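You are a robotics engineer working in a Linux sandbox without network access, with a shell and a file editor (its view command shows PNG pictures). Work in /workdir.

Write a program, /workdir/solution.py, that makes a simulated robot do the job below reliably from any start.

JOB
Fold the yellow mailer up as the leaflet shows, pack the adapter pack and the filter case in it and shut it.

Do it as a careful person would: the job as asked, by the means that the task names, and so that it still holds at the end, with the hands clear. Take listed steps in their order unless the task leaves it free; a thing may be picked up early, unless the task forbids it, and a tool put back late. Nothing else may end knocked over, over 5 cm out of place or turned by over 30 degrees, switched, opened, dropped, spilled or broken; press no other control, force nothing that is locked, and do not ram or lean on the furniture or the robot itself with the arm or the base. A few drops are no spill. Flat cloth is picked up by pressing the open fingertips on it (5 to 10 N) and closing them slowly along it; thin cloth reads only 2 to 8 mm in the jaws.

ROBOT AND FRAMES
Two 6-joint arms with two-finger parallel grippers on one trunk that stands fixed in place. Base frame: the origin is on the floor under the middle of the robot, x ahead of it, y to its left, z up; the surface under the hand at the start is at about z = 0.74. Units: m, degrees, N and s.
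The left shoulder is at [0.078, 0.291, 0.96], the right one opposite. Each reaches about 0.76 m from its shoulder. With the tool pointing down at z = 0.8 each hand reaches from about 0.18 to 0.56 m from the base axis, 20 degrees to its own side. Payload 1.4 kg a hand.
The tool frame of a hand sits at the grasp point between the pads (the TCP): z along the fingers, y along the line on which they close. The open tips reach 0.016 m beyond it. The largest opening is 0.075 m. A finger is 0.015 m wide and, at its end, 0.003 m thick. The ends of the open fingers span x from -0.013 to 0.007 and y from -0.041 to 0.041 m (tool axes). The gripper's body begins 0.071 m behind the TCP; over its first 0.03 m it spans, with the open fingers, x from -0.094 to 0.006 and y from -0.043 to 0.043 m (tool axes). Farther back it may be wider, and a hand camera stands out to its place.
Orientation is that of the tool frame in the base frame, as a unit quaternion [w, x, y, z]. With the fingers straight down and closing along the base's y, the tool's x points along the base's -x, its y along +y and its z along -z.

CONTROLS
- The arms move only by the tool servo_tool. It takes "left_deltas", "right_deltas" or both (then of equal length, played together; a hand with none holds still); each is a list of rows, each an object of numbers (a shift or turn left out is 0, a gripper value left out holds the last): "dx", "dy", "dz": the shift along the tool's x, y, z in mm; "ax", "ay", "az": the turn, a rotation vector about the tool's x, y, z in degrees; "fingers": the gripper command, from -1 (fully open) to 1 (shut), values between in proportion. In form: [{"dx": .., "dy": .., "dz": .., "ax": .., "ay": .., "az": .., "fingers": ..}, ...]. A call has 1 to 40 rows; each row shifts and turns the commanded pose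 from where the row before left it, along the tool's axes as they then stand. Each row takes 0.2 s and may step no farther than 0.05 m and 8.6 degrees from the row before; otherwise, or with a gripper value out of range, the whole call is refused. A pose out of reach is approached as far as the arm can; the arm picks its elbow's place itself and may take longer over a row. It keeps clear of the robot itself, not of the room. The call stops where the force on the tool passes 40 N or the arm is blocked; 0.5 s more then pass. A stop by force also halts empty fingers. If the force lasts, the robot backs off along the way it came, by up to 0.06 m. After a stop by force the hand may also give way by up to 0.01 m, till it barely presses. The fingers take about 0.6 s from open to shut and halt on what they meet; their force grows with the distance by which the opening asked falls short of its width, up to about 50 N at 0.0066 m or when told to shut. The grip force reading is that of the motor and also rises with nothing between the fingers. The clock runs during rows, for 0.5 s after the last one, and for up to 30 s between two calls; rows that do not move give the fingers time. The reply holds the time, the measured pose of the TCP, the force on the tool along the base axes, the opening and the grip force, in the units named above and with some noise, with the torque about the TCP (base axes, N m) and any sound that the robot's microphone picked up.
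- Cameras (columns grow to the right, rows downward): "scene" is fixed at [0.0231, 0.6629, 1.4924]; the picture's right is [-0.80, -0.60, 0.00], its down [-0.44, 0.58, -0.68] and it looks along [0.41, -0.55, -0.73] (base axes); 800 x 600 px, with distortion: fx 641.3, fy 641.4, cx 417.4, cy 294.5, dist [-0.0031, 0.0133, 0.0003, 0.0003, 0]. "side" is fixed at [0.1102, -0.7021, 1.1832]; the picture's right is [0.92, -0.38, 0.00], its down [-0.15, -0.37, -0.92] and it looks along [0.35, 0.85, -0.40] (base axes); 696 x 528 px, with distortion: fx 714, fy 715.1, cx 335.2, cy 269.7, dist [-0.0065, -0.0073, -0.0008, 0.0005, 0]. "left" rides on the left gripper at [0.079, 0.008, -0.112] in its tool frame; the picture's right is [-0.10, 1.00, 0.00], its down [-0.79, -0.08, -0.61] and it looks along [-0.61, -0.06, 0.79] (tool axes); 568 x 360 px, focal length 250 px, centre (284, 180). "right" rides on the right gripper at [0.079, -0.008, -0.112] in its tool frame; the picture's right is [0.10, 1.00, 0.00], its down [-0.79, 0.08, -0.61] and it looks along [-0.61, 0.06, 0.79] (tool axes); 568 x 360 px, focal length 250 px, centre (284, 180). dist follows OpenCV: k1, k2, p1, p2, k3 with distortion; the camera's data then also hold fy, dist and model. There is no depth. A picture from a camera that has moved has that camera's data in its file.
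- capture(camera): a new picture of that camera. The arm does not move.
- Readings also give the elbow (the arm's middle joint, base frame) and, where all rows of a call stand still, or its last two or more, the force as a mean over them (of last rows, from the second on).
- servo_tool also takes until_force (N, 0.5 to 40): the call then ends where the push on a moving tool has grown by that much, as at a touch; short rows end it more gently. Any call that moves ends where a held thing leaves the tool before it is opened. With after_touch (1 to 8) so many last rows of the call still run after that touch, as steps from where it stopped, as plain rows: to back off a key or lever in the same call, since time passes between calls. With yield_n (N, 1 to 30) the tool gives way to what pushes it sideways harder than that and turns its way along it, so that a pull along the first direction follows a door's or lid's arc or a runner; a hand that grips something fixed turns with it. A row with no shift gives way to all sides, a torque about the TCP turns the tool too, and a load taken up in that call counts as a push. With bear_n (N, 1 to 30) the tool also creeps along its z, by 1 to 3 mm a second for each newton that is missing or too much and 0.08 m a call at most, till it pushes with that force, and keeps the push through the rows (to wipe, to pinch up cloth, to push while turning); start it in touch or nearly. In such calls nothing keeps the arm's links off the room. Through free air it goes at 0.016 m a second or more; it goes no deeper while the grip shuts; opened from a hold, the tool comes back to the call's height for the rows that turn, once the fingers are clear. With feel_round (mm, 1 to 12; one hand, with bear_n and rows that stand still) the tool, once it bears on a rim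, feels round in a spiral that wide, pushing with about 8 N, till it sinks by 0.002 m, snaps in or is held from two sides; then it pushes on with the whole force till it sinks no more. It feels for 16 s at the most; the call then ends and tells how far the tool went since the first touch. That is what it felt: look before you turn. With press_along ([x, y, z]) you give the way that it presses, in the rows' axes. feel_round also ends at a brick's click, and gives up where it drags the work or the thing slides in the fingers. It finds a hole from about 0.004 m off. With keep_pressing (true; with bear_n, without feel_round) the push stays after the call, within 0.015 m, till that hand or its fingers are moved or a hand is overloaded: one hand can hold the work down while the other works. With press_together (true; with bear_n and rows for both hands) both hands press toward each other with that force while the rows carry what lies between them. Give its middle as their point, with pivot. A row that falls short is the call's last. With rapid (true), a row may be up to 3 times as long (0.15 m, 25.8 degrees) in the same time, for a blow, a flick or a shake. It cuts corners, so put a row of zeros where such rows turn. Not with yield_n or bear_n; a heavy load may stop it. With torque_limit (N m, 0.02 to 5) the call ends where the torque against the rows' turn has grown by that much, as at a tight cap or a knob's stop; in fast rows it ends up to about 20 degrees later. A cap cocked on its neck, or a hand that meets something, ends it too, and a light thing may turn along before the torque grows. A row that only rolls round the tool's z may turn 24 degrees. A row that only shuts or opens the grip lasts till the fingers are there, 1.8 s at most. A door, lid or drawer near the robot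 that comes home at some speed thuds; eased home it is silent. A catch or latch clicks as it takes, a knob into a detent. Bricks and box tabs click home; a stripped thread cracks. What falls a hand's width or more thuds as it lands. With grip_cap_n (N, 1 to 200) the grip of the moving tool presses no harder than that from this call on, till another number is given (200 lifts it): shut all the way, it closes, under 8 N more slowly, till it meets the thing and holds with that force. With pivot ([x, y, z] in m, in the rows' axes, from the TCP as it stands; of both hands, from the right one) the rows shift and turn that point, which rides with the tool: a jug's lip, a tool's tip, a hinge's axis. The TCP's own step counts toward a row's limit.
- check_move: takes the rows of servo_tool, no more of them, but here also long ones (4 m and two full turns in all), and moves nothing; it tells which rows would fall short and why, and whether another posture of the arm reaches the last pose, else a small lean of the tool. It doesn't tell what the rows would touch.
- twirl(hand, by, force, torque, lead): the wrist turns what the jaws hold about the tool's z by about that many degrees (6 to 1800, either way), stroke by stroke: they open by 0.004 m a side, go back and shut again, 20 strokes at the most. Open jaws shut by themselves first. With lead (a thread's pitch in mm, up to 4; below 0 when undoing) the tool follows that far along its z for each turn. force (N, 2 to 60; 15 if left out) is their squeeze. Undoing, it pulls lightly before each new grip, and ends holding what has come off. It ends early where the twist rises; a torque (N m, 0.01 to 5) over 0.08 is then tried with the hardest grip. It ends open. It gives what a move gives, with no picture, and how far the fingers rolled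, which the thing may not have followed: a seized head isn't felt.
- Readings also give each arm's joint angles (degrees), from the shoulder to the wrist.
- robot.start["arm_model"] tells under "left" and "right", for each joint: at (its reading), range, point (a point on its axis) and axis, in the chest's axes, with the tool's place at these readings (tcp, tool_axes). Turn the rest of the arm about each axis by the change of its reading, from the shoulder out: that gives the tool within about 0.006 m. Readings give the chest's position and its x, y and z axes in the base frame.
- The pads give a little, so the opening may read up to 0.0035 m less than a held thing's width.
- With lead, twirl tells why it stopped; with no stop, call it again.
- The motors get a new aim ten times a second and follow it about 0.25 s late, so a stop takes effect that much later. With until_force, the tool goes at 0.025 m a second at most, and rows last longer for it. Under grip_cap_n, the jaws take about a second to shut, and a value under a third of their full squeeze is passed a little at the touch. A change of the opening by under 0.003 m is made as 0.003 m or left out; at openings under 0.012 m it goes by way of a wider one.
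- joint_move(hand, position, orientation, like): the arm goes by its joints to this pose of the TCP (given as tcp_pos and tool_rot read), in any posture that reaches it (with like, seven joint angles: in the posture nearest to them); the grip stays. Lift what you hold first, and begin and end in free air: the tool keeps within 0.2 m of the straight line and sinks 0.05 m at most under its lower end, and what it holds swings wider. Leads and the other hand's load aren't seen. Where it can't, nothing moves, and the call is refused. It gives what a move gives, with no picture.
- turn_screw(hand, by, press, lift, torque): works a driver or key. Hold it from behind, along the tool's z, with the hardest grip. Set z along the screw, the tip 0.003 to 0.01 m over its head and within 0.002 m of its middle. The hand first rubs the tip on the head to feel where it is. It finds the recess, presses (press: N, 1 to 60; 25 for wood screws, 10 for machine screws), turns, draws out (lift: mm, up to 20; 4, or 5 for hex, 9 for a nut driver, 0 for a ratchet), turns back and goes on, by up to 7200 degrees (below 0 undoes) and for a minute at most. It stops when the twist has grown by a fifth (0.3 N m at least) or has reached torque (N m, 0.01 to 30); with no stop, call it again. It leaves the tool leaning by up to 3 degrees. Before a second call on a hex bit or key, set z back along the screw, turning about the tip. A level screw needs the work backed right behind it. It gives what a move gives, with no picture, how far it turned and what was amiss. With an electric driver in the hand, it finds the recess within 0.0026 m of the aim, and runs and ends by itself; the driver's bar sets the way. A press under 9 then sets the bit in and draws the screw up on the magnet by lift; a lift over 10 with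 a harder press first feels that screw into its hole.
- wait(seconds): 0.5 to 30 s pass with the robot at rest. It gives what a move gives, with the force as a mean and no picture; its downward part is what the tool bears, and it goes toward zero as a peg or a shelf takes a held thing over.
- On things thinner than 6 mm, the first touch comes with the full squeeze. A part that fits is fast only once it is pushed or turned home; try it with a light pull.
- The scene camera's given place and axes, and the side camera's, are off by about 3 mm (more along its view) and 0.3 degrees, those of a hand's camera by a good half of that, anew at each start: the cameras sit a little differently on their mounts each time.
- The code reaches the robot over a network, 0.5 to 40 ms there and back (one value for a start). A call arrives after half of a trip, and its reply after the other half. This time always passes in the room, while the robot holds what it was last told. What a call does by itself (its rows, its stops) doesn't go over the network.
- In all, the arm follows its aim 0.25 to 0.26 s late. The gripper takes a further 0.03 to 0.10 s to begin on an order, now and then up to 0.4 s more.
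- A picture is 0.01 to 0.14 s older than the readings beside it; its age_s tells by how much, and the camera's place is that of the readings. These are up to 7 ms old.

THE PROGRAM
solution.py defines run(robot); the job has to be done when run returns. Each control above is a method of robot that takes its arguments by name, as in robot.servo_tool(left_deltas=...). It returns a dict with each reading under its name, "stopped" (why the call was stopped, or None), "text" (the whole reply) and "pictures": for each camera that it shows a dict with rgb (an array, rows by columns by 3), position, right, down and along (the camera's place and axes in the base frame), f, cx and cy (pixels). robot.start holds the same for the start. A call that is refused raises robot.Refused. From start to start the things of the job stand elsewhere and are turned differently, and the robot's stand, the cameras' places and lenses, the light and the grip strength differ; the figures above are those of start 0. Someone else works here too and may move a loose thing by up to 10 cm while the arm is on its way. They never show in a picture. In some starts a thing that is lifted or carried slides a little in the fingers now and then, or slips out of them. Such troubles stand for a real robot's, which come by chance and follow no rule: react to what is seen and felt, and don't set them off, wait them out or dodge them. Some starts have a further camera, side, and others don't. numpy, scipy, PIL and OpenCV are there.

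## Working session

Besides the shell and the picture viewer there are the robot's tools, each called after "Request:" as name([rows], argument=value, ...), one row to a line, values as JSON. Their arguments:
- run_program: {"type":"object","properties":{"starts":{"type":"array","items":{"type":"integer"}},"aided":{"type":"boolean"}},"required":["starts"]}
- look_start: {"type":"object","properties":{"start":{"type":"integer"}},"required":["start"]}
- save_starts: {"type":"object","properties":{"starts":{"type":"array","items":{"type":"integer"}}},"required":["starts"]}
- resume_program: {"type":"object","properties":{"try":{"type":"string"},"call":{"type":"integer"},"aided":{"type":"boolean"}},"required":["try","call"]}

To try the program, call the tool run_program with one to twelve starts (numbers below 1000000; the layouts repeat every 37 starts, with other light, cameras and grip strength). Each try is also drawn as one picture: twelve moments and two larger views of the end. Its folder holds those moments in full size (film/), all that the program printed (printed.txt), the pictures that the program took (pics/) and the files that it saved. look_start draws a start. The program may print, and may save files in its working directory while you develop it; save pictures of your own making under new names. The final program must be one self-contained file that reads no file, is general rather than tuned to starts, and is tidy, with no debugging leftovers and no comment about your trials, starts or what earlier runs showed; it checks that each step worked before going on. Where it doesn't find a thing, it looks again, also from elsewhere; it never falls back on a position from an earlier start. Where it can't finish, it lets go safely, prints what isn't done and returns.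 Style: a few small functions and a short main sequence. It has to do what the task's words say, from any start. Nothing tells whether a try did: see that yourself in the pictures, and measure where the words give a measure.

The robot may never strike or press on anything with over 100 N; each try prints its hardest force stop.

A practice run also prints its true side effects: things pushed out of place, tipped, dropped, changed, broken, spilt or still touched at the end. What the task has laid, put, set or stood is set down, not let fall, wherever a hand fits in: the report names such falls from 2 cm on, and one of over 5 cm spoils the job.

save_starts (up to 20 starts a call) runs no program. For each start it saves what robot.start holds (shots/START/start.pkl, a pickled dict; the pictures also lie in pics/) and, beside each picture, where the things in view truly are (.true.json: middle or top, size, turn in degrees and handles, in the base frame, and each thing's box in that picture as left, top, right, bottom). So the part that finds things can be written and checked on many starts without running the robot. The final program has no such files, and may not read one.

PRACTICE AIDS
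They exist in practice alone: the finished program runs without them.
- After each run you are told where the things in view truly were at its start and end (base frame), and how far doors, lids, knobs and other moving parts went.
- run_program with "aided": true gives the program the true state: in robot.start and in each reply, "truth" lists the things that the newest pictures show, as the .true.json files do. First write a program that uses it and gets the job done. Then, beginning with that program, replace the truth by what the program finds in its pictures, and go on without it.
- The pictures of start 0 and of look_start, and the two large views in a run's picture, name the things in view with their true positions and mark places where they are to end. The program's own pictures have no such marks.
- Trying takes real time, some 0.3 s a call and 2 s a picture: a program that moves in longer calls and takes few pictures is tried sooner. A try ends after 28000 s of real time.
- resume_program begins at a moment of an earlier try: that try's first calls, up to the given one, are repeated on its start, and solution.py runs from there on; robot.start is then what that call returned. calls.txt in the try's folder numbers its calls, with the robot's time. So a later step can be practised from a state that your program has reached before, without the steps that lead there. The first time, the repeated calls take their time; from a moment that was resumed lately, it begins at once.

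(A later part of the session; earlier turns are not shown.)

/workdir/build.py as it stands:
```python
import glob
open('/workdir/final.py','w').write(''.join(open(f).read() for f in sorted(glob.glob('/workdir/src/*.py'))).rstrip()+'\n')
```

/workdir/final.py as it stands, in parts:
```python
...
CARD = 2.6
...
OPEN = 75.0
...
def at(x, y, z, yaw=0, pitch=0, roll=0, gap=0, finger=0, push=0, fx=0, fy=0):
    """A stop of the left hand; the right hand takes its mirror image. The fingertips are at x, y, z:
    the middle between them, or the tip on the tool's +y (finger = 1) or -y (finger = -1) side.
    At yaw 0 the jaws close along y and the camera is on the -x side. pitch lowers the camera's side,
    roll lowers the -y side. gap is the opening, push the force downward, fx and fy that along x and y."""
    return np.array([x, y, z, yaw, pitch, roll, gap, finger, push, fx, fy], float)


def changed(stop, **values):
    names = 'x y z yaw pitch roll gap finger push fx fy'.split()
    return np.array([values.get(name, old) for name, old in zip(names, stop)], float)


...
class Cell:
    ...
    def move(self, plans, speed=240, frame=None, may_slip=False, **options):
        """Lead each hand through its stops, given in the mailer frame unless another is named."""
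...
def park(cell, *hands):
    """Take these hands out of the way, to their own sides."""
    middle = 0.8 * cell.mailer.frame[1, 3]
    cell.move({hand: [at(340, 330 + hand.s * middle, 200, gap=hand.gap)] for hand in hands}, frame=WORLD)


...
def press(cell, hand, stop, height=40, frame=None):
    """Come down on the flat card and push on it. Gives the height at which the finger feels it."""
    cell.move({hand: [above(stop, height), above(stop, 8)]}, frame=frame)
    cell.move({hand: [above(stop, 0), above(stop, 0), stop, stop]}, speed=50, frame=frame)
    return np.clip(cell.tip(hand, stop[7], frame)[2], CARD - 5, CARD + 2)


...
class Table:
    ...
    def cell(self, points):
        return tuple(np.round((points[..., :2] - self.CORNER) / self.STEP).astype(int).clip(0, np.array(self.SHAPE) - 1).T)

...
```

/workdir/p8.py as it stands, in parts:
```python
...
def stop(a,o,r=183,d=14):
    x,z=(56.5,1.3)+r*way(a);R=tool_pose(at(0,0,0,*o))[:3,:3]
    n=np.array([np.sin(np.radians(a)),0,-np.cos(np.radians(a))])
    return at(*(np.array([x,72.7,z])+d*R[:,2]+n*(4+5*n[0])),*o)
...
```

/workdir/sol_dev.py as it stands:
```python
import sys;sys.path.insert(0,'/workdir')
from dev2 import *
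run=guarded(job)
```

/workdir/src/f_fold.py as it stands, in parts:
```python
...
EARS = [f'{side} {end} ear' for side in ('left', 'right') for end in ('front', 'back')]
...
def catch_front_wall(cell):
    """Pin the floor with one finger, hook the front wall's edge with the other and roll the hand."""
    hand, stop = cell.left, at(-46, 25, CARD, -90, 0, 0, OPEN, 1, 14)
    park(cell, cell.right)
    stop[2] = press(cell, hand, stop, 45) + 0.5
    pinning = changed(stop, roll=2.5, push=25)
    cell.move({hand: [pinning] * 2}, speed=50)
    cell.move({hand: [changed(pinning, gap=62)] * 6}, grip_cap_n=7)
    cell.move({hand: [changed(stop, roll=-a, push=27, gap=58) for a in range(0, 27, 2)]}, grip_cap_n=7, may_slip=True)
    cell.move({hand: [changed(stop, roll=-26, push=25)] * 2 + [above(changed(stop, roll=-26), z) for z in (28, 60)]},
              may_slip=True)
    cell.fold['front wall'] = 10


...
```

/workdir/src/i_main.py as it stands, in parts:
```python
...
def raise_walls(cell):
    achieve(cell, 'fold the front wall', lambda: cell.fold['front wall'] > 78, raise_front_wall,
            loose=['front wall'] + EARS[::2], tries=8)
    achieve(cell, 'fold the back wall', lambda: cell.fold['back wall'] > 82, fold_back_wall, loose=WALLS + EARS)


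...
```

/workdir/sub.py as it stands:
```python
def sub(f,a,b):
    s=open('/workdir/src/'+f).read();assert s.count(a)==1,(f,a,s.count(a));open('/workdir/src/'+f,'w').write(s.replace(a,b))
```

Request:
resume_program(try="runs/081_start3", call=78, aided=true)

```text
start 3: the program ran to its end; ended at 241 s after 72 calls; force stops 1, the hardest at 40 N; side effects: none; picture: runs/087_start3/film.png
truly, at the start (base frame, m): yellow mailer middle [0.515, 0.279, 0.741], turned -90.0 degrees; adapter pack middle [0.462, -0.115, 0.753], turned 92.0 degrees; yellow mailer inside top [0.519, 0.279, 0.743], turned -90.0 degrees; filter case middle [0.552, -0.112, 0.752], turned 92.0 degrees; yellow mailer left front ear middle [0.429, 0.389, 0.741], turned to -0.0 degrees (shut 90.0, open 0.0); yellow mailer left inner wall middle [0.514, 0.465, 0.741], turned to 0.0 degrees (shut 90.0, open 0.0); yellow mailer left wall top middle [0.514, 0.432, 0.741], turned to 0.0 degrees (shut 90.0, open 0.0); yellow mailer left outer wall middle [0.514, 0.398, 0.741], turned to -0.0 degrees (shut 90.0, open 0.0); yellow mailer front wall middle [0.428, 0.279, 0.741], turned to 0.0 degrees (shut 90.0, open 0.0); goods tray middle [0.507, -0.113, 0.746], turned 92.0 degrees; yellow mailer left back ear middle [0.6, 0.389, 0.741], turned to 0.0 degrees (shut 90.0, open 0.0)
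truly, at the end (base frame, m): yellow mailer middle [0.429, 0.194, 0.742], turned -84.0 degrees; adapter pack middle [0.462, -0.115, 0.753], turned 92.0 degrees; yellow mailer inside top [0.433, 0.194, 0.743], turned -84.0 degrees; filter case middle [0.552, -0.112, 0.752], turned 92.0 degrees; yellow mailer front wall middle [0.343, 0.184, 0.742], turned to 0.1 degrees (shut 90.0, open 0.0); yellow mailer left front ear middle [0.332, 0.294, 0.742], turned to 0.5 degrees (shut 90.0, open 0.0); yellow mailer left outer wall middle [0.416, 0.312, 0.742], turned to 0.6 degrees (shut 90.0, open 0.0); yellow mailer right front ear middle [0.356, 0.075, 0.742], turned to 0.1 degrees (shut 90.0, open 0.0); yellow mailer left wall top middle [0.413, 0.346, 0.742], turned to -0.0 degrees (shut 90.0, open 0.0); yellow mailer right outer wall middle [0.442, 0.076, 0.742], turned to 0.3 degrees (shut 90.0, open 0.0); yellow mailer back wall middle [0.516, 0.203, 0.742], turned to 0.0 degrees (shut 90.0, open 0.0); yellow mailer left inner wall middle [0.409, 0.379, 0.743], turned to -0.0 degrees (shut 90.0, open 0.0); yellow mailer left back ear middle [0.502, 0.312, 0.742], turned to 0.1 degrees (shut 90.0, open 0.0); yellow mailer right wall top middle [0.446, 0.042, 0.742], turned to 0.0 degrees (shut 90.0, open 0.0); yellow mailer right back ear middle [0.526, 0.094, 0.742], turned to 0.2 degrees (shut 90.0, open 0.0); yellow mailer right inner wall middle [0.449, 0.009, 0.742], turned to -0.1 degrees (shut 90.0, open 0.0)
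truly, parts that move: yellow mailer left front ear turns from 90 (shut) to 0 (open) degrees: -0 at the start, -0 to 0.5 on the way, 0.5 at the end; yellow mailer left inner wall turns from 90 (shut) to 0 (open) degrees: 0 at the start, 0 to 0 on the way, -0 at the end; yellow mailer left wall top turns from 90 (shut) to 0 (open) degrees: 0 at the start, 0 to 0.1 on the way, -0 at the end; yellow mailer left outer wall turns from 90 (shut) to 0 (open) degrees: -0 at the start, -0 to 0.7 on the way, 0.6 at the end; yellow mailer front wall turns from 90 (shut) to 0 (open) degrees: 0 at the start, -0.4 to 14 on the way, 0.1 at the end; yellow mailer left back ear turns from 90 (shut) to 0 (open) degrees: 0 at the start, 0 to 0.1 on the way, 0.1 at the end; yellow mailer right front ear turns from 90 (shut) to 0 (open) degrees: 0.1 at the start, 0.1 to 0.1 on the way, 0.1 at the end; yellow mailer right outer wall turns from 90 (shut) to 0 (open) degrees: 0.3 at the start, 0.1 to 0.8 on the way, 0.3 at the end
resumed at (1, 'lay_out') 78

 0 2 12 5 10 20 5 c[-49,0.4|-119,-0.9 w70.1 g7 F14 fw1] l[-49,-0.4|-117,11.3 w69.4 g4 F20 fw13]
 0 2 12 4 10 20 7 c[-50,0.2|-119,-0.6 w69.3 g8 F12 fw2] l[-50,-0.2|-118,10.9 w68.8 g5 F18 fw13]
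 0 1 16 6 10 20 6 c[-51,0.1|-117,0.3 w66.1 g5 F16 fw-0] l[-51,-0.0|-109,8.3 w58.5 g0 F18 fw0]
 0 3 16 6 10 22 8 c[-50,-0.3|-119,-2.4 w69.6 g7 F17 fw1] l[-53,-0.4|-110,9.4 w57.9 g0 F18 fw0]
 2 2 12 5 10 20 5 c[-48,0.6|-119,0.4 w70.3 g6 F12 fw2] l[-48,-0.3|-117,11.3 w69.9 g3 F19 fw13]
 2 2 12 4 10 20 7 c[-47,0.2|-119,-0.7 w72.5 g4 F13 fw1] l[-48,-0.2|-117,11.4 w69.4 g5 F19 fw13]
 2 1 16 6 10 20 6 c[-49,0.1|-119,0.9 w69.8 g4 F13 fw2] l[-50,0.2|-108,9.1 w58.8 g0 F15 fw0]
 2 3 16 6 10 22 8 c[-50,-0.1|-119,-1.5 w68.8 g8 F17 fw2] l[-50,-0.5|-117,11.9 w68.5 g7 F21 fw13]
 -2 2 12 5 10 20 5 c[-53,0.4|-120,-0.2 w67.0 g6 F12 fw1] l[-53,-0.6|-119,10.4 w66.8 g3 F21 fw12]
 -2 2 12 4 10 20 7 c[-54,0.3|-118,-0.8 w64.3 g6 F14 fw1] l[-54,-0.3|-117,10.1 w64.0 g5 F18 fw12]
 -2 1 16 6 10 20 6  !STOP 143 test stopped in row 5 (left hand): the force on the tool passed its limit at 40 N (the readings are from 

 -2 3 16 6 10 22 8 c[-51,-0.9|-120,-3.4 w68.4 g8 F25 fw1] l[-52,-1.5|-119,9.9 w67.9 g6 F27 fw14]
```

Request:
resume_program(try="runs/081_start11", call=84, aided=true)

```text
start 11: the program ran to its end; ended at 239 s after 72 calls; force stops 1, the hardest at 40 N; side effects: none; picture: runs/088_start11/film.png
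truly, at the start (base frame, m): yellow mailer middle [0.353, 0.088, 0.741], turned -95.0 degrees; adapter pack middle [0.471, -0.262, 0.753], turned 155.0 degrees; yellow mailer inside top [0.357, 0.088, 0.743], turned -95.0 degrees; filter case middle [0.509, -0.18, 0.752], turned 155.0 degrees; yellow mailer front wall middle [0.267, 0.095, 0.741], turned to 0.0 degrees (shut 90.0, open 0.0); yellow mailer left front ear middle [0.277, 0.205, 0.741], turned to -0.0 degrees (shut 90.0, open 0.0); yellow mailer left outer wall middle [0.363, 0.207, 0.741], turned to -0.0 degrees (shut 90.0, open 0.0); yellow mailer right inner wall middle [0.338, -0.098, 0.741], turned to 0.0 degrees (shut 90.0, open 0.0); yellow mailer left wall top middle [0.366, 0.24, 0.741], turned to 0.0 degrees (shut 90.0, open 0.0); yellow mailer back wall middle [0.44, 0.081, 0.741], turned to -0.0 degrees (shut 90.0, open 0.0); yellow mailer right wall top middle [0.34, -0.064, 0.741], turned to 0.0 degrees (shut 90.0, open 0.0); goods tray middle [0.49, -0.221, 0.746], turned 155.0 degrees; yellow mailer left back ear middle [0.448, 0.19, 0.741], turned to 0.0 degrees (shut 90.0, open 0.0); yellow mailer right front ear middle [0.259, -0.014, 0.741], turned to -0.0 degrees (shut 90.0, open 0.0); yellow mailer left inner wall middle [0.369, 0.273, 0.741], turned to 0.0 degrees (shut 90.0, open 0.0); yellow mailer right outer wall middle [0.343, -0.031, 0.741], turned to -0.0 degrees (shut 90.0, open 0.0)
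truly, at the end (base frame, m): yellow mailer middle [0.385, 0.141, 0.742], turned -84.0 degrees; adapter pack middle [0.471, -0.262, 0.753], turned 155.0 degrees; yellow mailer inside top [0.389, 0.141, 0.743], turned -84.0 degrees; filter case middle [0.509, -0.18, 0.752], turned 155.0 degrees; yellow mailer front wall middle [0.299, 0.132, 0.742], turned to 0.3 degrees (shut 90.0, open 0.0); yellow mailer left front ear middle [0.288, 0.241, 0.742], turned to 0.2 degrees (shut 90.0, open 0.0); yellow mailer left outer wall middle [0.372, 0.259, 0.742], turned to 0.1 degrees (shut 90.0, open 0.0); yellow mailer right front ear middle [0.311, 0.022, 0.742], turned to 0.1 degrees (shut 90.0, open 0.0); yellow mailer left wall top middle [0.369, 0.293, 0.742], turned to 0.4 degrees (shut 90.0, open 0.0); yellow mailer right outer wall middle [0.398, 0.022, 0.742], turned to 0.2 degrees (shut 90.0, open 0.0); yellow mailer back wall middle [0.472, 0.15, 0.742], turned to -0.0 degrees (shut 90.0, open 0.0); yellow mailer left inner wall middle [0.365, 0.326, 0.742], turned to 0.0 degrees (shut 90.0, open 0.0); yellow mailer left back ear middle [0.458, 0.259, 0.742], turned to 0.3 degrees (shut 90.0, open 0.0); yellow mailer right wall top middle [0.401, -0.011, 0.742], turned to 0.0 degrees (shut 90.0, open 0.0); yellow mailer right back ear middle [0.482, 0.041, 0.742], turned to 0.2 degrees (shut 90.0, open 0.0); yellow mailer right inner wall middle [0.405, -0.044, 0.742], turned to -0.0 degrees (shut 90.0, open 0.0)
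truly, parts that move: yellow mailer front wall turns from 90 (shut) to 0 (open) degrees: 0 at the start, -0.3 to 14.5 on the way, 0.3 at the end; yellow mailer left front ear turns from 90 (shut) to 0 (open) degrees: -0 at the start, -0 to 0.2 on the way, 0.2 at the end; yellow mailer left outer wall turns from 90 (shut) to 0 (open) degrees: -0 at the start, -0 to 0.2 on the way, 0.1 at the end; yellow mailer right inner wall turns from 90 (shut) to 0 (open) degrees: 0 at the start, 0 to 0 on the way, -0 at the end; yellow mailer left wall top turns from 90 (shut) to 0 (open) degrees: 0 at the start, 0 to 0.5 on the way, 0.4 at the end; yellow mailer back wall turns from 90 (shut) to 0 (open) degrees: -0 at the start, -0 to -0 on the way, -0 at the end; yellow mailer right wall top turns from 90 (shut) to 0 (open) degrees: 0 at the start, 0 to 0.1 on the way, 0 at the end; yellow mailer left back ear turns from 90 (shut) to 0 (open) degrees: 0 at the start, 0 to 0.3 on the way, 0.3 at the end
resumed at (1, 'lay_out') 84

 0 2 12 5 10 20 5 c[-49,2.4|-119,1.2 w69.9 g6 F19 fw1] l[-49,2.1|-118,13.3 w69.5 g3 F25 fw13]
 0 2 12 4 10 20 7 c[-51,2.5|-120,1.9 w69.0 g7 F19 fw2] l[-51,2.3|-118,14.0 w68.3 g4 F25 fw13]
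 0 1 16 6 10 20 6 c[-48,2.2|-119,1.9 w71.3 g7 F22 fw1] l[-48,2.0|-118,12.7 w71.1 g4 F24 fw12]
 0 3 16 6 10 22 8 c[-52,2.0|-119,0.2 w67.6 g7 F22 fw0] l[-53,1.9|-119,14.1 w67.2 g4 F28 fw14]
 2 2 12 5 10 20 5 c[-46,2.4|-119,1.2 w72.5 g4 F20 fw1] l[-46,2.2|-117,13.7 w72.0 g5 F25 fw13]
 2 2 12 4 10 20 7 c[-46,2.3|-119,1.5 w72.7 g5 F20 fw1] l[-46,2.1|-117,13.4 w72.0 g5 F26 fw13]
 2 1 16 6 10 20 6 c[-46,2.1|-119,2.2 w73.4 g7 F22 fw2] l[-46,2.1|-118,13.3 w72.9 g5 F26 fw12]
 2 3 16 6 10 22 8 c[-50,2.0|-120,0.0 w69.7 g7 F24 fw0] l[-50,1.8|-118,14.1 w69.2 g6 F27 fw14]
 -2 2 12 5 10 20 5 c[-51,2.6|-119,1.1 w67.6 g6 F20 fw1] l[-52,2.2|-118,12.9 w67.2 g4 F27 fw12]
 -2 2 12 4 10 20 7 c[-50,2.4|-119,0.7 w69.2 g5 F19 fw0] l[-51,2.0|-119,13.0 w68.8 g5 F26 fw12]
 -2 1 16 6 10 20 6  !STOP 149 test stopped in row 4 (left hand): the force on the tool passed its limit at 40 N (the readings are from 

 -2 3 16 6 10 22 8 c[-54,1.5|-121,-0.5 w66.9 g6 F26 fw1] l[-54,1.6|-120,13.5 w66.5 g4 F28 fw14]
```

```bash
cd /workdir && python - <<'E'
from sub import sub
sub('f_fold.py','''    hand, stop = cell.left, at(-46, 25, CARD, -90, 0, 0, OPEN, 1, 14)
    park(cell, cell.right)
    stop[2] = press(cell, hand, stop, 45) + 0.5
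    pinning = changed(stop, roll=2.5, push=25)
    cell.move({hand: [pinning] * 2}, speed=50)
    cell.move({hand: [changed(pinning, gap=62)] * 6}, grip_cap_n=7)
    cell.move({hand: [changed(stop, roll=-a, push=27, gap=58) for a in range(0, 27, 2)]}, grip_cap_n=7, may_slip=True)
    cell.move({hand: [changed(stop, roll=-26, push=25)] * 2 +''','''    hand, stop = cell.left, at(-46, 25, CARD, -90, 0, 0, OPEN, 1, 12)
    park(cell, cell.right)
    stop[2] = press(cell, hand, stop, 45) + 0.5
    cell.move({hand: [changed(stop, roll=2)] * 2}, speed=50)
    cell.move({hand: [changed(stop, roll=2, gap=gap) for gap in [66] * 4 + [62] * 6]}, grip_cap_n=5)
    cell.move({hand: [changed(stop, roll=-a, push=20, gap=58) for a in np.arange(-1, 27, 1.5)]}, grip_cap_n=6, may_slip=True)
    cell.move({hand: [changed(stop, roll=-26, push=20)] * 2 +''')
sub('i_main.py',"loose=['front wall'] + EARS[::2], tries=8)","loose=['front wall'] + EARS[::2], tries=12)")
E
python build.py; cp sol_dev.py solution.py; python dry2.py 21 23 2>&1 | tail -20
```

```text
  solved 0.0 [5, 5] [411. 141. -31.] [411. 141. -31.]
   drag 2 [411. 141. -31.] [411. 141.  10.] gap 17
   drag 1 [411. 141.  10.] [392. 140.  10.] gap 23
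slide the mailer within reach x2
  solved 0.0 [5, 5] [392. 140.  10.] [411. 141. -31.]
dry 21 283 calls 533 s [10.  11.2 24.3  6.   6. ] 
  solved 0.0 [5, 5] [416. 181.   6.] [416. 181.   6.]
   drag 1 [416. 181.   6.] [392. 140.   6.] gap 40
  solved 0.0 [5, 5] [392. 140.   6.] [416. 181.   6.]
dry 23 271 calls 518 s [10.  11.4 27.8  6.   6. ] 
```

Request:
run_program(starts=[15,18,21,23,26,27,28,30,32,34,4,8], aided=true)

```text
start 15: the program ran to its end; ended at 644 s after 315 calls; force stops 0; side effects: none; picture: runs/089_start15/film.png
truly, at the start (base frame, m): yellow mailer middle [0.417, 0.052, 0.741], turned -146.0 degrees; adapter pack middle [0.485, -0.379, 0.753], turned -107.0 degrees; yellow mailer inside top [0.419, 0.048, 0.743], turned -146.0 degrees; filter case middle [0.399, -0.352, 0.752], turned -107.0 degrees; yellow mailer left front ear middle [0.461, 0.184, 0.741], turned to -0.0 degrees (shut 90.0, open 0.0); goods tray middle [0.442, -0.366, 0.746], turned -107.0 degrees; yellow mailer front wall middle [0.369, 0.124, 0.741], turned to 0.0 degrees (shut 90.0, open 0.0); yellow mailer right front ear middle [0.278, 0.062, 0.741], turned to -0.0 degrees (shut 90.0, open 0.0); yellow mailer left outer wall middle [0.516, 0.118, 0.741], turned to -0.0 degrees (shut 90.0, open 0.0); yellow mailer left wall top middle [0.544, 0.137, 0.741], turned to 0.0 degrees (shut 90.0, open 0.0); yellow mailer left inner wall middle [0.572, 0.155, 0.741], turned to 0.0 degrees (shut 90.0, open 0.0)
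truly, at the end (base frame, m): yellow mailer middle [0.405, 0.138, 0.741], turned -80.0 degrees; adapter pack middle [0.392, 0.173, 0.752], turned -79.0 degrees; yellow mailer inside top [0.409, 0.139, 0.743], turned -80.0 degrees; filter case middle [0.411, 0.106, 0.751], turned -79.0 degrees; yellow mailer right wall top middle [0.42, 0.055, 0.803], turned to 81.7 degrees (shut 90.0, open 0.0); yellow mailer left wall top middle [0.39, 0.222, 0.803], turned to 83.8 degrees (shut 90.0, open 0.0); yellow mailer right front ear middle [0.389, 0.049, 0.771], turned to 89.5 degrees (shut 90.0, open 0.0); yellow mailer left front ear middle [0.359, 0.217, 0.771], turned to 89.5 degrees (shut 90.0, open 0.0); yellow mailer right outer wall middle [0.421, 0.051, 0.772], turned to 89.6 degrees (shut 90.0, open 0.0); yellow mailer right lid wing middle [0.419, 0.064, 0.778], turned to 93.5 degrees (shut 90.0, open 0.0); yellow mailer right inner wall middle [0.419, 0.058, 0.773], turned to 97.6 degrees (shut 90.0, open 0.0); yellow mailer left outer wall middle [0.39, 0.226, 0.772], turned to 89.6 degrees (shut 90.0, open 0.0); yellow mailer left lid wing middle [0.393, 0.212, 0.778], turned to 96.1 degrees (shut 90.0, open 0.0); yellow mailer left inner wall middle [0.391, 0.219, 0.773], turned to 95.5 degrees (shut 90.0, open 0.0); yellow mailer left back ear middle [0.421, 0.228, 0.77], turned to 89.5 degrees (shut 90.0, open 0.0); yellow mailer lid middle [0.405, 0.138, 0.8], turned to 91.2 degrees (shut 90.0, open 0.0)
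truly, parts that move: yellow mailer left front ear turns from 90 (shut) to 0 (open) degrees: -0 at the start, -12 to 143.8 on the way, 89.5 at the end; yellow mailer front wall turns from 90 (shut) to 0 (open) degrees: 0 at the start, 0 to 140.6 on the way, 89.2 at the end; yellow mailer right front ear turns from 90 (shut) to 0 (open) degrees: -0 at the start, -12 to 138.4 on the way, 89.5 at the end; yellow mailer left outer wall turns from 90 (shut) to 0 (open) degrees: -0 at the start, -0.2 to 90.4 on the way, 89.6 at the end; yellow mailer left wall top turns from 90 (shut) to 0 (open) degrees: 0 at the start, -0.4 to 99.4 on the way, 83.8 at the end; yellow mailer left inner wall turns from 90 (shut) to 0 (open) degrees: 0 at the start, 0 to 109.5 on the way, 95.5 at the end; yellow mailer right lid wing turns from 90 (shut) to 0 (open) degrees: 0 at the start, 0 to 157 on the way, 93.5 at the end; yellow mailer right back ear turns from 90 (shut) to 0 (open) degrees: 0 at the start, -56.1 to 141.2 on the way, 89.5 at the end
  solved 1.8 [5, 5] [413.3  50.1 -56.3] [417.  52. -56.]
slide the mailer within reach x4
  solved 2.4 [5, 5] [392.5 143.6   8.8] [399. 143.   9.]
  !STOP 175 roll_side stopped in row 7 (left hand): the held thing left the tool; the commanded pose is now the measured o

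start 18: the program ran to its end; ended at 746 s after 359 calls; force stops 0; side effects: none; picture: runs/089_start18/film.png
truly, at the start (base frame, m): yellow mailer middle [0.438, 0.139, 0.741], turned -117.0 degrees; adapter pack middle [0.598, -0.159, 0.753], turned -113.0 degrees; yellow mailer inside top [0.441, 0.137, 0.743], turned -117.0 degrees; filter case middle [0.515, -0.124, 0.752], turned -113.0 degrees; yellow mailer front wall middle [0.361, 0.179, 0.741], turned to 0.0 degrees (shut 90.0, open 0.0); yellow mailer right front ear middle [0.311, 0.08, 0.741], turned to -0.0 degrees (shut 90.0, open 0.0); yellow mailer left front ear middle [0.412, 0.276, 0.741], turned to -0.0 degrees (shut 90.0, open 0.0); yellow mailer right outer wall middle [0.383, 0.033, 0.741], turned to -0.0 degrees (shut 90.0, open 0.0); yellow mailer right wall top middle [0.368, 0.003, 0.741], turned to 0.0 degrees (shut 90.0, open 0.0); yellow mailer right inner wall middle [0.352, -0.027, 0.741], turned to 0.0 degrees (shut 90.0, open 0.0); yellow mailer left outer wall middle [0.492, 0.245, 0.741], turned to -0.0 degrees (shut 90.0, open 0.0); yellow mailer back wall middle [0.515, 0.099, 0.741], turned to -0.0 degrees (shut 90.0, open 0.0); yellow mailer left wall top middle [0.508, 0.275, 0.741], turned to 0.0 degrees (shut 90.0, open 0.0); yellow mailer right back ear middle [0.463, 0.002, 0.741], turned to 0.0 degrees (shut 90.0, open 0.0); yellow mailer left inner wall middle [0.523, 0.304, 0.741], turned to 0.0 degrees (shut 90.0, open 0.0); yellow mailer left back ear middle [0.564, 0.197, 0.741], turned to 0.0 degrees (shut 90.0, open 0.0)
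truly, at the end (base frame, m): yellow mailer middle [0.418, 0.15, 0.741], turned -80.0 degrees; adapter pack middle [0.408, 0.184, 0.752], turned -80.0 degrees; yellow mailer inside top [0.422, 0.151, 0.743], turned -80.0 degrees; filter case middle [0.422, 0.116, 0.751], turned -80.0 degrees; yellow mailer left wall top middle [0.403, 0.234, 0.803], turned to 82.8 degrees (shut 90.0, open 0.0); yellow mailer right wall top middle [0.432, 0.066, 0.803], turned to 82.6 degrees (shut 90.0, open 0.0); yellow mailer left front ear middle [0.372, 0.229, 0.771], turned to 89.5 degrees (shut 90.0, open 0.0); yellow mailer right front ear middle [0.401, 0.061, 0.771], turned to 89.5 degrees (shut 90.0, open 0.0); yellow mailer left outer wall middle [0.403, 0.237, 0.772], turned to 89.6 degrees (shut 90.0, open 0.0); yellow mailer left lid wing middle [0.405, 0.225, 0.778], turned to 91.8 degrees (shut 90.0, open 0.0); yellow mailer left inner wall middle [0.404, 0.23, 0.773], turned to 96.5 degrees (shut 90.0, open 0.0); yellow mailer right outer wall middle [0.433, 0.063, 0.772], turned to 89.6 degrees (shut 90.0, open 0.0); yellow mailer right lid wing middle [0.431, 0.075, 0.778], turned to 91.1 degrees (shut 90.0, open 0.0); yellow mailer right inner wall middle [0.431, 0.07, 0.773], turned to 96.7 degrees (shut 90.0, open 0.0); yellow mailer left back ear middle [0.434, 0.239, 0.77], turned to 89.5 degrees (shut 90.0, open 0.0); yellow mailer right back ear middle [0.463, 0.071, 0.77], turned to 89.5 degrees (shut 90.0, open 0.0)
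truly, parts that move: yellow mailer front wall turns from 90 (shut) to 0 (open) degrees: 0 at the start, 0 to 143.2 on the way, 89.2 at the end; yellow mailer right front ear turns from 90 (shut) to 0 (open) degrees: -0 at the start, -19 to 141.2 on the way, 89.5 at the end; yellow mailer left front ear turns from 90 (shut) to 0 (open) degrees: -0 at the start, -19 to 139.6 on the way, 89.5 at the end; yellow mailer right outer wall turns from 90 (shut) to 0 (open) degrees: -0 at the start, -0 to 90.4 on the way, 89.6 at the end; yellow mailer right wall top turns from 90 (shut) to 0 (open) degrees: 0 at the start, -0.5 to 99.2 on the way, 82.6 at the end; yellow mailer right inner wall turns from 90 (shut) to 0 (open) degrees: 0 at the start, 0 to 105.3 on the way, 96.7 at the end; yellow mailer left outer wall turns from 90 (shut) to 0 (open) degrees: -0 at the start, -0 to 90.4 on the way, 89.6 at the end; yellow mailer back wall turns from 90 (shut) to 0 (open) degrees: -0 at the start, -0.2 to 152.1 on the way, 91.2 at the end
  solved 2.7 [5, 5] [429.9 144.5 -26.7] [438. 139. -27.]
slide the mailer within reach x3
  solved 2.2 [5, 5] [396.4 167.7   5.6] [405. 159.   5.]
fold the front wall x7

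start 21: the program ran to its end; ended at 784 s after 378 calls; force stops 2, the hardest at 40 N; side effects: none; picture: runs/089_start21/film.png
truly, at the start (base frame, m): yellow mailer middle [0.411, 0.141, 0.741], turned -121.0 degrees; adapter pack middle [0.388, -0.247, 0.753], turned 0.0 degrees; yellow mailer inside top [0.414, 0.139, 0.743], turned -121.0 degrees; filter case middle [0.389, -0.337, 0.752], turned 0.0 degrees; yellow mailer left front ear middle [0.393, 0.279, 0.741], turned to -0.0 degrees (shut 90.0, open 0.0); goods tray middle [0.388, -0.292, 0.746], turned 0.0 degrees; teal t-shirt middle [0.619, -0.532, 0.79], its own corners (two of the hem, then the upper outer ends) [[0.576, -0.63, 0.746], [0.594, -0.598, 0.745], [0.659, -0.629, 0.775], [0.644, -0.628, 0.748]], the middle of its top edge [0.64, -0.473, 0.823], 12% lying open; yellow mailer front wall middle [0.337, 0.185, 0.741], turned to 0.0 degrees (shut 90.0, open 0.0); yellow mailer left inner wall middle [0.506, 0.301, 0.741], turned to 0.0 degrees (shut 90.0, open 0.0); yellow mailer left wall top middle [0.489, 0.272, 0.741], turned to 0.0 degrees (shut 90.0, open 0.0); yellow mailer left outer wall middle [0.472, 0.243, 0.741], turned to -0.0 degrees (shut 90.0, open 0.0); washing basket middle [0.625, -0.528, 0.775], turned 180.0 degrees; yellow mailer right front ear middle [0.281, 0.09, 0.741], turned to -0.0 degrees (shut 90.0, open 0.0); yellow mailer left back ear middle [0.541, 0.191, 0.741], turned to 0.0 degrees (shut 90.0, open 0.0)
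truly, at the end (base frame, m): yellow mailer middle [0.423, 0.146, 0.741], turned -79.0 degrees; adapter pack middle [0.416, 0.182, 0.752], turned -79.0 degrees; yellow mailer inside top [0.427, 0.147, 0.743], turned -79.0 degrees; filter case middle [0.421, 0.112, 0.751], turned 10.0 degrees; yellow mailer left wall top middle [0.407, 0.23, 0.803], turned to 80.8 degrees (shut 90.0, open 0.0); yellow mailer right wall top middle [0.439, 0.062, 0.803], turned to 81.8 degrees (shut 90.0, open 0.0); yellow mailer left front ear middle [0.376, 0.223, 0.771], turned to 89.5 degrees (shut 90.0, open 0.0); yellow mailer right front ear middle [0.408, 0.056, 0.771], turned to 89.5 degrees (shut 90.0, open 0.0); yellow mailer left outer wall middle [0.406, 0.233, 0.772], turned to 89.6 degrees (shut 90.0, open 0.0); yellow mailer left lid wing middle [0.409, 0.222, 0.778], turned to 89.0 degrees (shut 90.0, open 0.0); yellow mailer left inner wall middle [0.408, 0.226, 0.774], turned to 98.4 degrees (shut 90.0, open 0.0); yellow mailer right outer wall middle [0.44, 0.059, 0.772], turned to 89.6 degrees (shut 90.0, open 0.0); yellow mailer right lid wing middle [0.438, 0.071, 0.778], turned to 90.6 degrees (shut 90.0, open 0.0); yellow mailer right inner wall middle [0.438, 0.066, 0.773], turned to 97.5 degrees (shut 90.0, open 0.0); yellow mailer left back ear middle [0.437, 0.235, 0.77], turned to 89.5 degrees (shut 90.0, open 0.0); yellow mailer right back ear middle [0.469, 0.068, 0.77], turned to 89.5 degrees (shut 90.0, open 0.0)
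truly, parts that move: yellow mailer left front ear turns from 90 (shut) to 0 (open) degrees: -0 at the start, -13.8 to 134.2 on the way, 89.5 at the end; yellow mailer front wall turns from 90 (shut) to 0 (open) degrees: 0 at the start, 0 to 141.5 on the way, 89.2 at the end; yellow mailer left inner wall turns from 90 (shut) to 0 (open) degrees: 0 at the start, 0 to 110.6 on the way, 98.4 at the end; yellow mailer left wall top turns from 90 (shut) to 0 (open) degrees: 0 at the start, -0.4 to 95.8 on the way, 80.8 at the end; yellow mailer left outer wall turns from 90 (shut) to 0 (open) degrees: -0 at the start, -0 to 90.4 on the way, 89.6 at the end; yellow mailer right front ear turns from 90 (shut) to 0 (open) degrees: -0 at the start, -13.8 to 139.4 on the way, 89.5 at the end; yellow mailer left back ear turns from 90 (shut) to 0 (open) degrees: 0 at the start, -52.4 to 146 on the way, 89.5 at the end; yellow mailer back wall turns from 90 (shut) to 0 (open) degrees: -0 at the start, -0.2 to 154.5 on the way, 91.2 at the end
  solved 2.8 [5, 5] [406.5 140.4 -31. ] [411. 141. -31.]
slide the mailer within reach x2
  solved 2.6 [5, 5] [399.4 137.5   6.2] [405. 139.   6.]
  !STOP 116 catch_front_wall stopped in row 3 (left hand): the force on the tool passed its limit at 40 N (the readings are from 
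fold the front wall: the arm stopped: stopped in row 3 (left hand): the force on the tool passed its limit at 40 N (the readings are from after the stop); the commanded pose is now the measured one
fold the front wall x9
  !STOP 164 raise_back_wall stopped in row 5 (left hand): the force on the tool passed its limit at 40 N (the readings are from 
fold the back wall: the arm stopped: stopped in row 5 (left hand): the force on the tool passed its limit at 40 N (the readings are from after the stop); the commanded pose is now the measured one
fold the back wall x2

start 23: the program ran to its end; ended at 611 s after 284 calls; force stops 1, the hardest at 40 N; side effects: none; picture: runs/089_start23/film.png
truly, at the start (base frame, m): yellow mailer middle [0.416, 0.181, 0.741], turned -84.0 degrees; adapter pack middle [0.428, -0.169, 0.753], turned 6.0 degrees; yellow mailer inside top [0.42, 0.182, 0.743], turned -84.0 degrees; filter case middle [0.437, -0.258, 0.752], turned 6.0 degrees; yellow mailer front wall middle [0.329, 0.172, 0.741], turned to 0.0 degrees (shut 90.0, open 0.0); yellow mailer left front ear middle [0.319, 0.282, 0.741], turned to -0.0 degrees (shut 90.0, open 0.0); yellow mailer right front ear middle [0.342, 0.063, 0.741], turned to -0.0 degrees (shut 90.0, open 0.0); yellow mailer left outer wall middle [0.403, 0.3, 0.741], turned to -0.0 degrees (shut 90.0, open 0.0); yellow mailer right outer wall middle [0.428, 0.063, 0.741], turned to -0.0 degrees (shut 90.0, open 0.0); yellow mailer left wall top middle [0.4, 0.333, 0.741], turned to 0.0 degrees (shut 90.0, open 0.0); yellow mailer right wall top middle [0.431, 0.029, 0.741], turned to 0.0 degrees (shut 90.0, open 0.0); yellow mailer back wall middle [0.502, 0.19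, 0.741], turned to -0.0 degrees (shut 90.0, open 0.0); yellow mailer left inner wall middle [0.397, 0.366, 0.741], turned to 0.0 degrees (shut 90.0, open 0.0); yellow mailer right inner wall middle [0.435, -0.004, 0.741], turned to 0.0 degrees (shut 90.0, open 0.0); yellow mailer left back ear middle [0.49, 0.299, 0.741], turned to 0.0 degrees (shut 90.0, open 0.0); yellow mailer right back ear middle [0.512, 0.081, 0.741], turned to 0.0 degrees (shut 90.0, open 0.0)
truly, at the end (base frame, m): yellow mailer middle [0.408, 0.141, 0.741], turned -83.0 degrees; adapter pack middle [0.4, 0.175, 0.752], turned -83.0 degrees; yellow mailer inside top [0.412, 0.142, 0.743], turned -83.0 degrees; filter case middle [0.411, 0.105, 0.751], turned 8.0 degrees; yellow mailer left wall top middle [0.398, 0.226, 0.803], turned to 83.1 degrees (shut 90.0, open 0.0); yellow mailer right wall top middle [0.418, 0.057, 0.803], turned to 81.8 degrees (shut 90.0, open 0.0); yellow mailer left front ear middle [0.366, 0.222, 0.771], turned to 89.5 degrees (shut 90.0, open 0.0); yellow mailer right front ear middle [0.387, 0.053, 0.771], turned to 89.5 degrees (shut 90.0, open 0.0); yellow mailer left outer wall middle [0.398, 0.229, 0.772], turned to 89.6 degrees (shut 90.0, open 0.0); yellow mailer left lid wing middle [0.4, 0.216, 0.778], turned to 93.3 degrees (shut 90.0, open 0.0); yellow mailer left inner wall middle [0.398, 0.222, 0.773], turned to 96.2 degrees (shut 90.0, open 0.0); yellow mailer right outer wall middle [0.419, 0.053, 0.772], turned to 89.6 degrees (shut 90.0, open 0.0); yellow mailer right lid wing middle [0.418, 0.064, 0.778], turned to 89.1 degrees (shut 90.0, open 0.0); yellow mailer right inner wall middle [0.418, 0.06, 0.773], turned to 97.4 degrees (shut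 90.0, open 0.0); yellow mailer left back ear middle [0.429, 0.229, 0.77], turned to 89.5 degrees (shut 90.0, open 0.0); yellow mailer right back ear middle [0.449, 0.06, 0.77], turned to 89.5 degrees (shut 90.0, open 0.0)
truly, parts that move: yellow mailer front wall turns from 90 (shut) to 0 (open) degrees: 0 at the start, 0 to 140.4 on the way, 89.2 at the end; yellow mailer left front ear turns from 90 (shut) to 0 (open) degrees: -0 at the start, -11.5 to 143.7 on the way, 89.5 at the end; yellow mailer right front ear turns from 90 (shut) to 0 (open) degrees: -0 at the start, -11.5 to 141.8 on the way, 89.5 at the end; yellow mailer left outer wall turns from 90 (shut) to 0 (open) degrees: -0 at the start, -0.2 to 90.4 on the way, 89.6 at the end; yellow mailer right outer wall turns from 90 (shut) to 0 (open) degrees: -0 at the start, -0 to 90.4 on the way, 89.6 at the end; yellow mailer left wall top turns from 90 (shut) to 0 (open) degrees: 0 at the start, -0.4 to 99 on the way, 83.1 at the end; yellow mailer right wall top turns from 90 (shut) to 0 (open) degrees: 0 at the start, -0.6 to 99.1 on the way, 81.8 at the end; yellow mailer back wall turns from 90 (shut) to 0 (open) degrees: -0 at the start, -0.2 to 155 on the way, 91.2 at the end
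  solved 2.3 [5, 5] [410.5 182.3   6. ] [416. 181.   6.]
  solved 1.5 [5, 5] [392.9 146.8   7.1] [399. 147.   7.]
  !STOP 118 fold_ear stopped in row 4 (left hand): the force on the tool passed its limit at 40 N (the readings are from 
fold the left ears: the arm stopped: stopped in row 4 (left hand): the force on the tool passed its limit at 40 N (the readings are from after the stop); the commanded pose is now the measured one
fold the left ears x2

start 26: the program ran to its end; ended at 668 s after 320 calls; force stops 0; side effects: none; picture: runs/089_start26/film.png
truly, at the start (base frame, m): yellow mailer middle [0.467, 0.241, 0.741], turned -67.0 degrees; adapter pack middle [0.483, -0.104, 0.753], turned -85.0 degrees; yellow mailer inside top [0.471, 0.243, 0.743], turned -67.0 degrees; filter case middle [0.394, -0.112, 0.752], turned -85.0 degrees; yellow mailer front wall middle [0.387, 0.207, 0.741], turned to 0.0 degrees (shut 90.0, open 0.0); yellow mailer left front ear middle [0.345, 0.308, 0.741], turned to -0.0 degrees (shut 90.0, open 0.0); yellow mailer right front ear middle [0.432, 0.106, 0.741], turned to -0.0 degrees (shut 90.0, open 0.0); yellow mailer left outer wall middle [0.42, 0.35, 0.741], turned to -0.0 degrees (shut 90.0, open 0.0); yellow mailer left wall top middle [0.406, 0.381, 0.741], turned to 0.0 degrees (shut 90.0, open 0.0); yellow mailer right outer wall middle [0.514, 0.132, 0.741], turned to -0.0 degrees (shut 90.0, open 0.0); yellow mailer left inner wall middle [0.393, 0.412, 0.741], turned to 0.0 degrees (shut 90.0, open 0.0); yellow mailer right wall top middle [0.528, 0.101, 0.741], turned to 0.0 degrees (shut 90.0, open 0.0); yellow mailer back wall middle [0.547, 0.276, 0.741], turned to -0.0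 degrees (shut 90.0, open 0.0); yellow mailer right inner wall middle [0.541, 0.07, 0.741], turned to 0.0 degrees (shut 90.0, open 0.0); yellow mailer left back ear middle [0.502, 0.376, 0.741], turned to 0.0 degrees (shut 90.0, open 0.0); yellow mailer right back ear middle [0.589, 0.174, 0.741], turned to 0.0 degrees (shut 90.0, open 0.0)
truly, at the end (base frame, m): yellow mailer middle [0.408, 0.141, 0.741], turned -80.0 degrees; adapter pack middle [0.396, 0.177, 0.752], turned -78.0 degrees; yellow mailer inside top [0.412, 0.141, 0.743], turned -80.0 degrees; filter case middle [0.417, 0.107, 0.751], turned -79.0 degrees; yellow mailer left wall top middle [0.393, 0.225, 0.803], turned to 83.1 degrees (shut 90.0, open 0.0); yellow mailer right wall top middle [0.423, 0.057, 0.803], turned to 82.8 degrees (shut 90.0, open 0.0); yellow mailer left front ear middle [0.361, 0.219, 0.771], turned to 89.5 degrees (shut 90.0, open 0.0); yellow mailer right front ear middle [0.391, 0.051, 0.771], turned to 89.5 degrees (shut 90.0, open 0.0); yellow mailer left outer wall middle [0.392, 0.228, 0.772], turned to 89.6 degrees (shut 90.0, open 0.0); yellow mailer left lid wing middle [0.395, 0.215, 0.778], turned to 95.4 degrees (shut 90.0, open 0.0); yellow mailer left inner wall middle [0.393, 0.221, 0.773], turned to 96.2 degrees (shut 90.0, open 0.0); yellow mailer right outer wall middle [0.423, 0.054, 0.772], turned to 89.6 degrees (shut 90.0, open 0.0); yellow mailer right inner wall middle [0.422, 0.061, 0.773], turned to 96.5 degrees (shut 90.0, open 0.0); yellow mailer right lid wing middle [0.421, 0.067, 0.778], turned to 95.3 degrees (shut 90.0, open 0.0); yellow mailer left back ear middle [0.423, 0.23, 0.77], turned to 89.5 degrees (shut 90.0, open 0.0); yellow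 mailer right back ear middle [0.453, 0.062, 0.77], turned to 89.5 degrees (shut 90.0, open 0.0)
truly, parts that move: yellow mailer front wall turns from 90 (shut) to 0 (open) degrees: 0 at the start, 0 to 140.8 on the way, 89.2 at the end; yellow mailer left front ear turns from 90 (shut) to 0 (open) degrees: -0 at the start, -12.4 to 142 on the way, 89.5 at the end; yellow mailer right front ear turns from 90 (shut) to 0 (open) degrees: -0 at the start, -12.4 to 141.7 on the way, 89.5 at the end; yellow mailer left outer wall turns from 90 (shut) to 0 (open) degrees: -0 at the start, -0 to 90.4 on the way, 89.6 at the end; yellow mailer left wall top turns from 90 (shut) to 0 (open) degrees: 0 at the start, -0.4 to 98.5 on the way, 83.1 at the end; yellow mailer right outer wall turns from 90 (shut) to 0 (open) degrees: -0 at the start, -0 to 90.4 on the way, 89.6 at the end; yellow mailer left inner wall turns from 90 (shut) to 0 (open) degrees: 0 at the start, 0 to 108.5 on the way, 96.2 at the end; yellow mailer right wall top turns from 90 (shut) to 0 (open) degrees: 0 at the start, -0.6 to 99.2 on the way, 82.8 at the end
  solved 2.5 [5, 5] [464.8 245.1  23.7] [467. 241.  23.]
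slide the mailer within reach x3
  solved 2.2 [5, 5] [394.7 187.3   8.9] [397. 183.   9.]
  !STOP 163 roll_side stopped in row 7 (left hand): the held thing left the tool; the commanded pose is now the measured o
fold the right lid wing x2

start 27: the program ran to its end; ended at 639 s after 306 calls; force stops 0; side effects: none; picture: runs/089_start27/film.png
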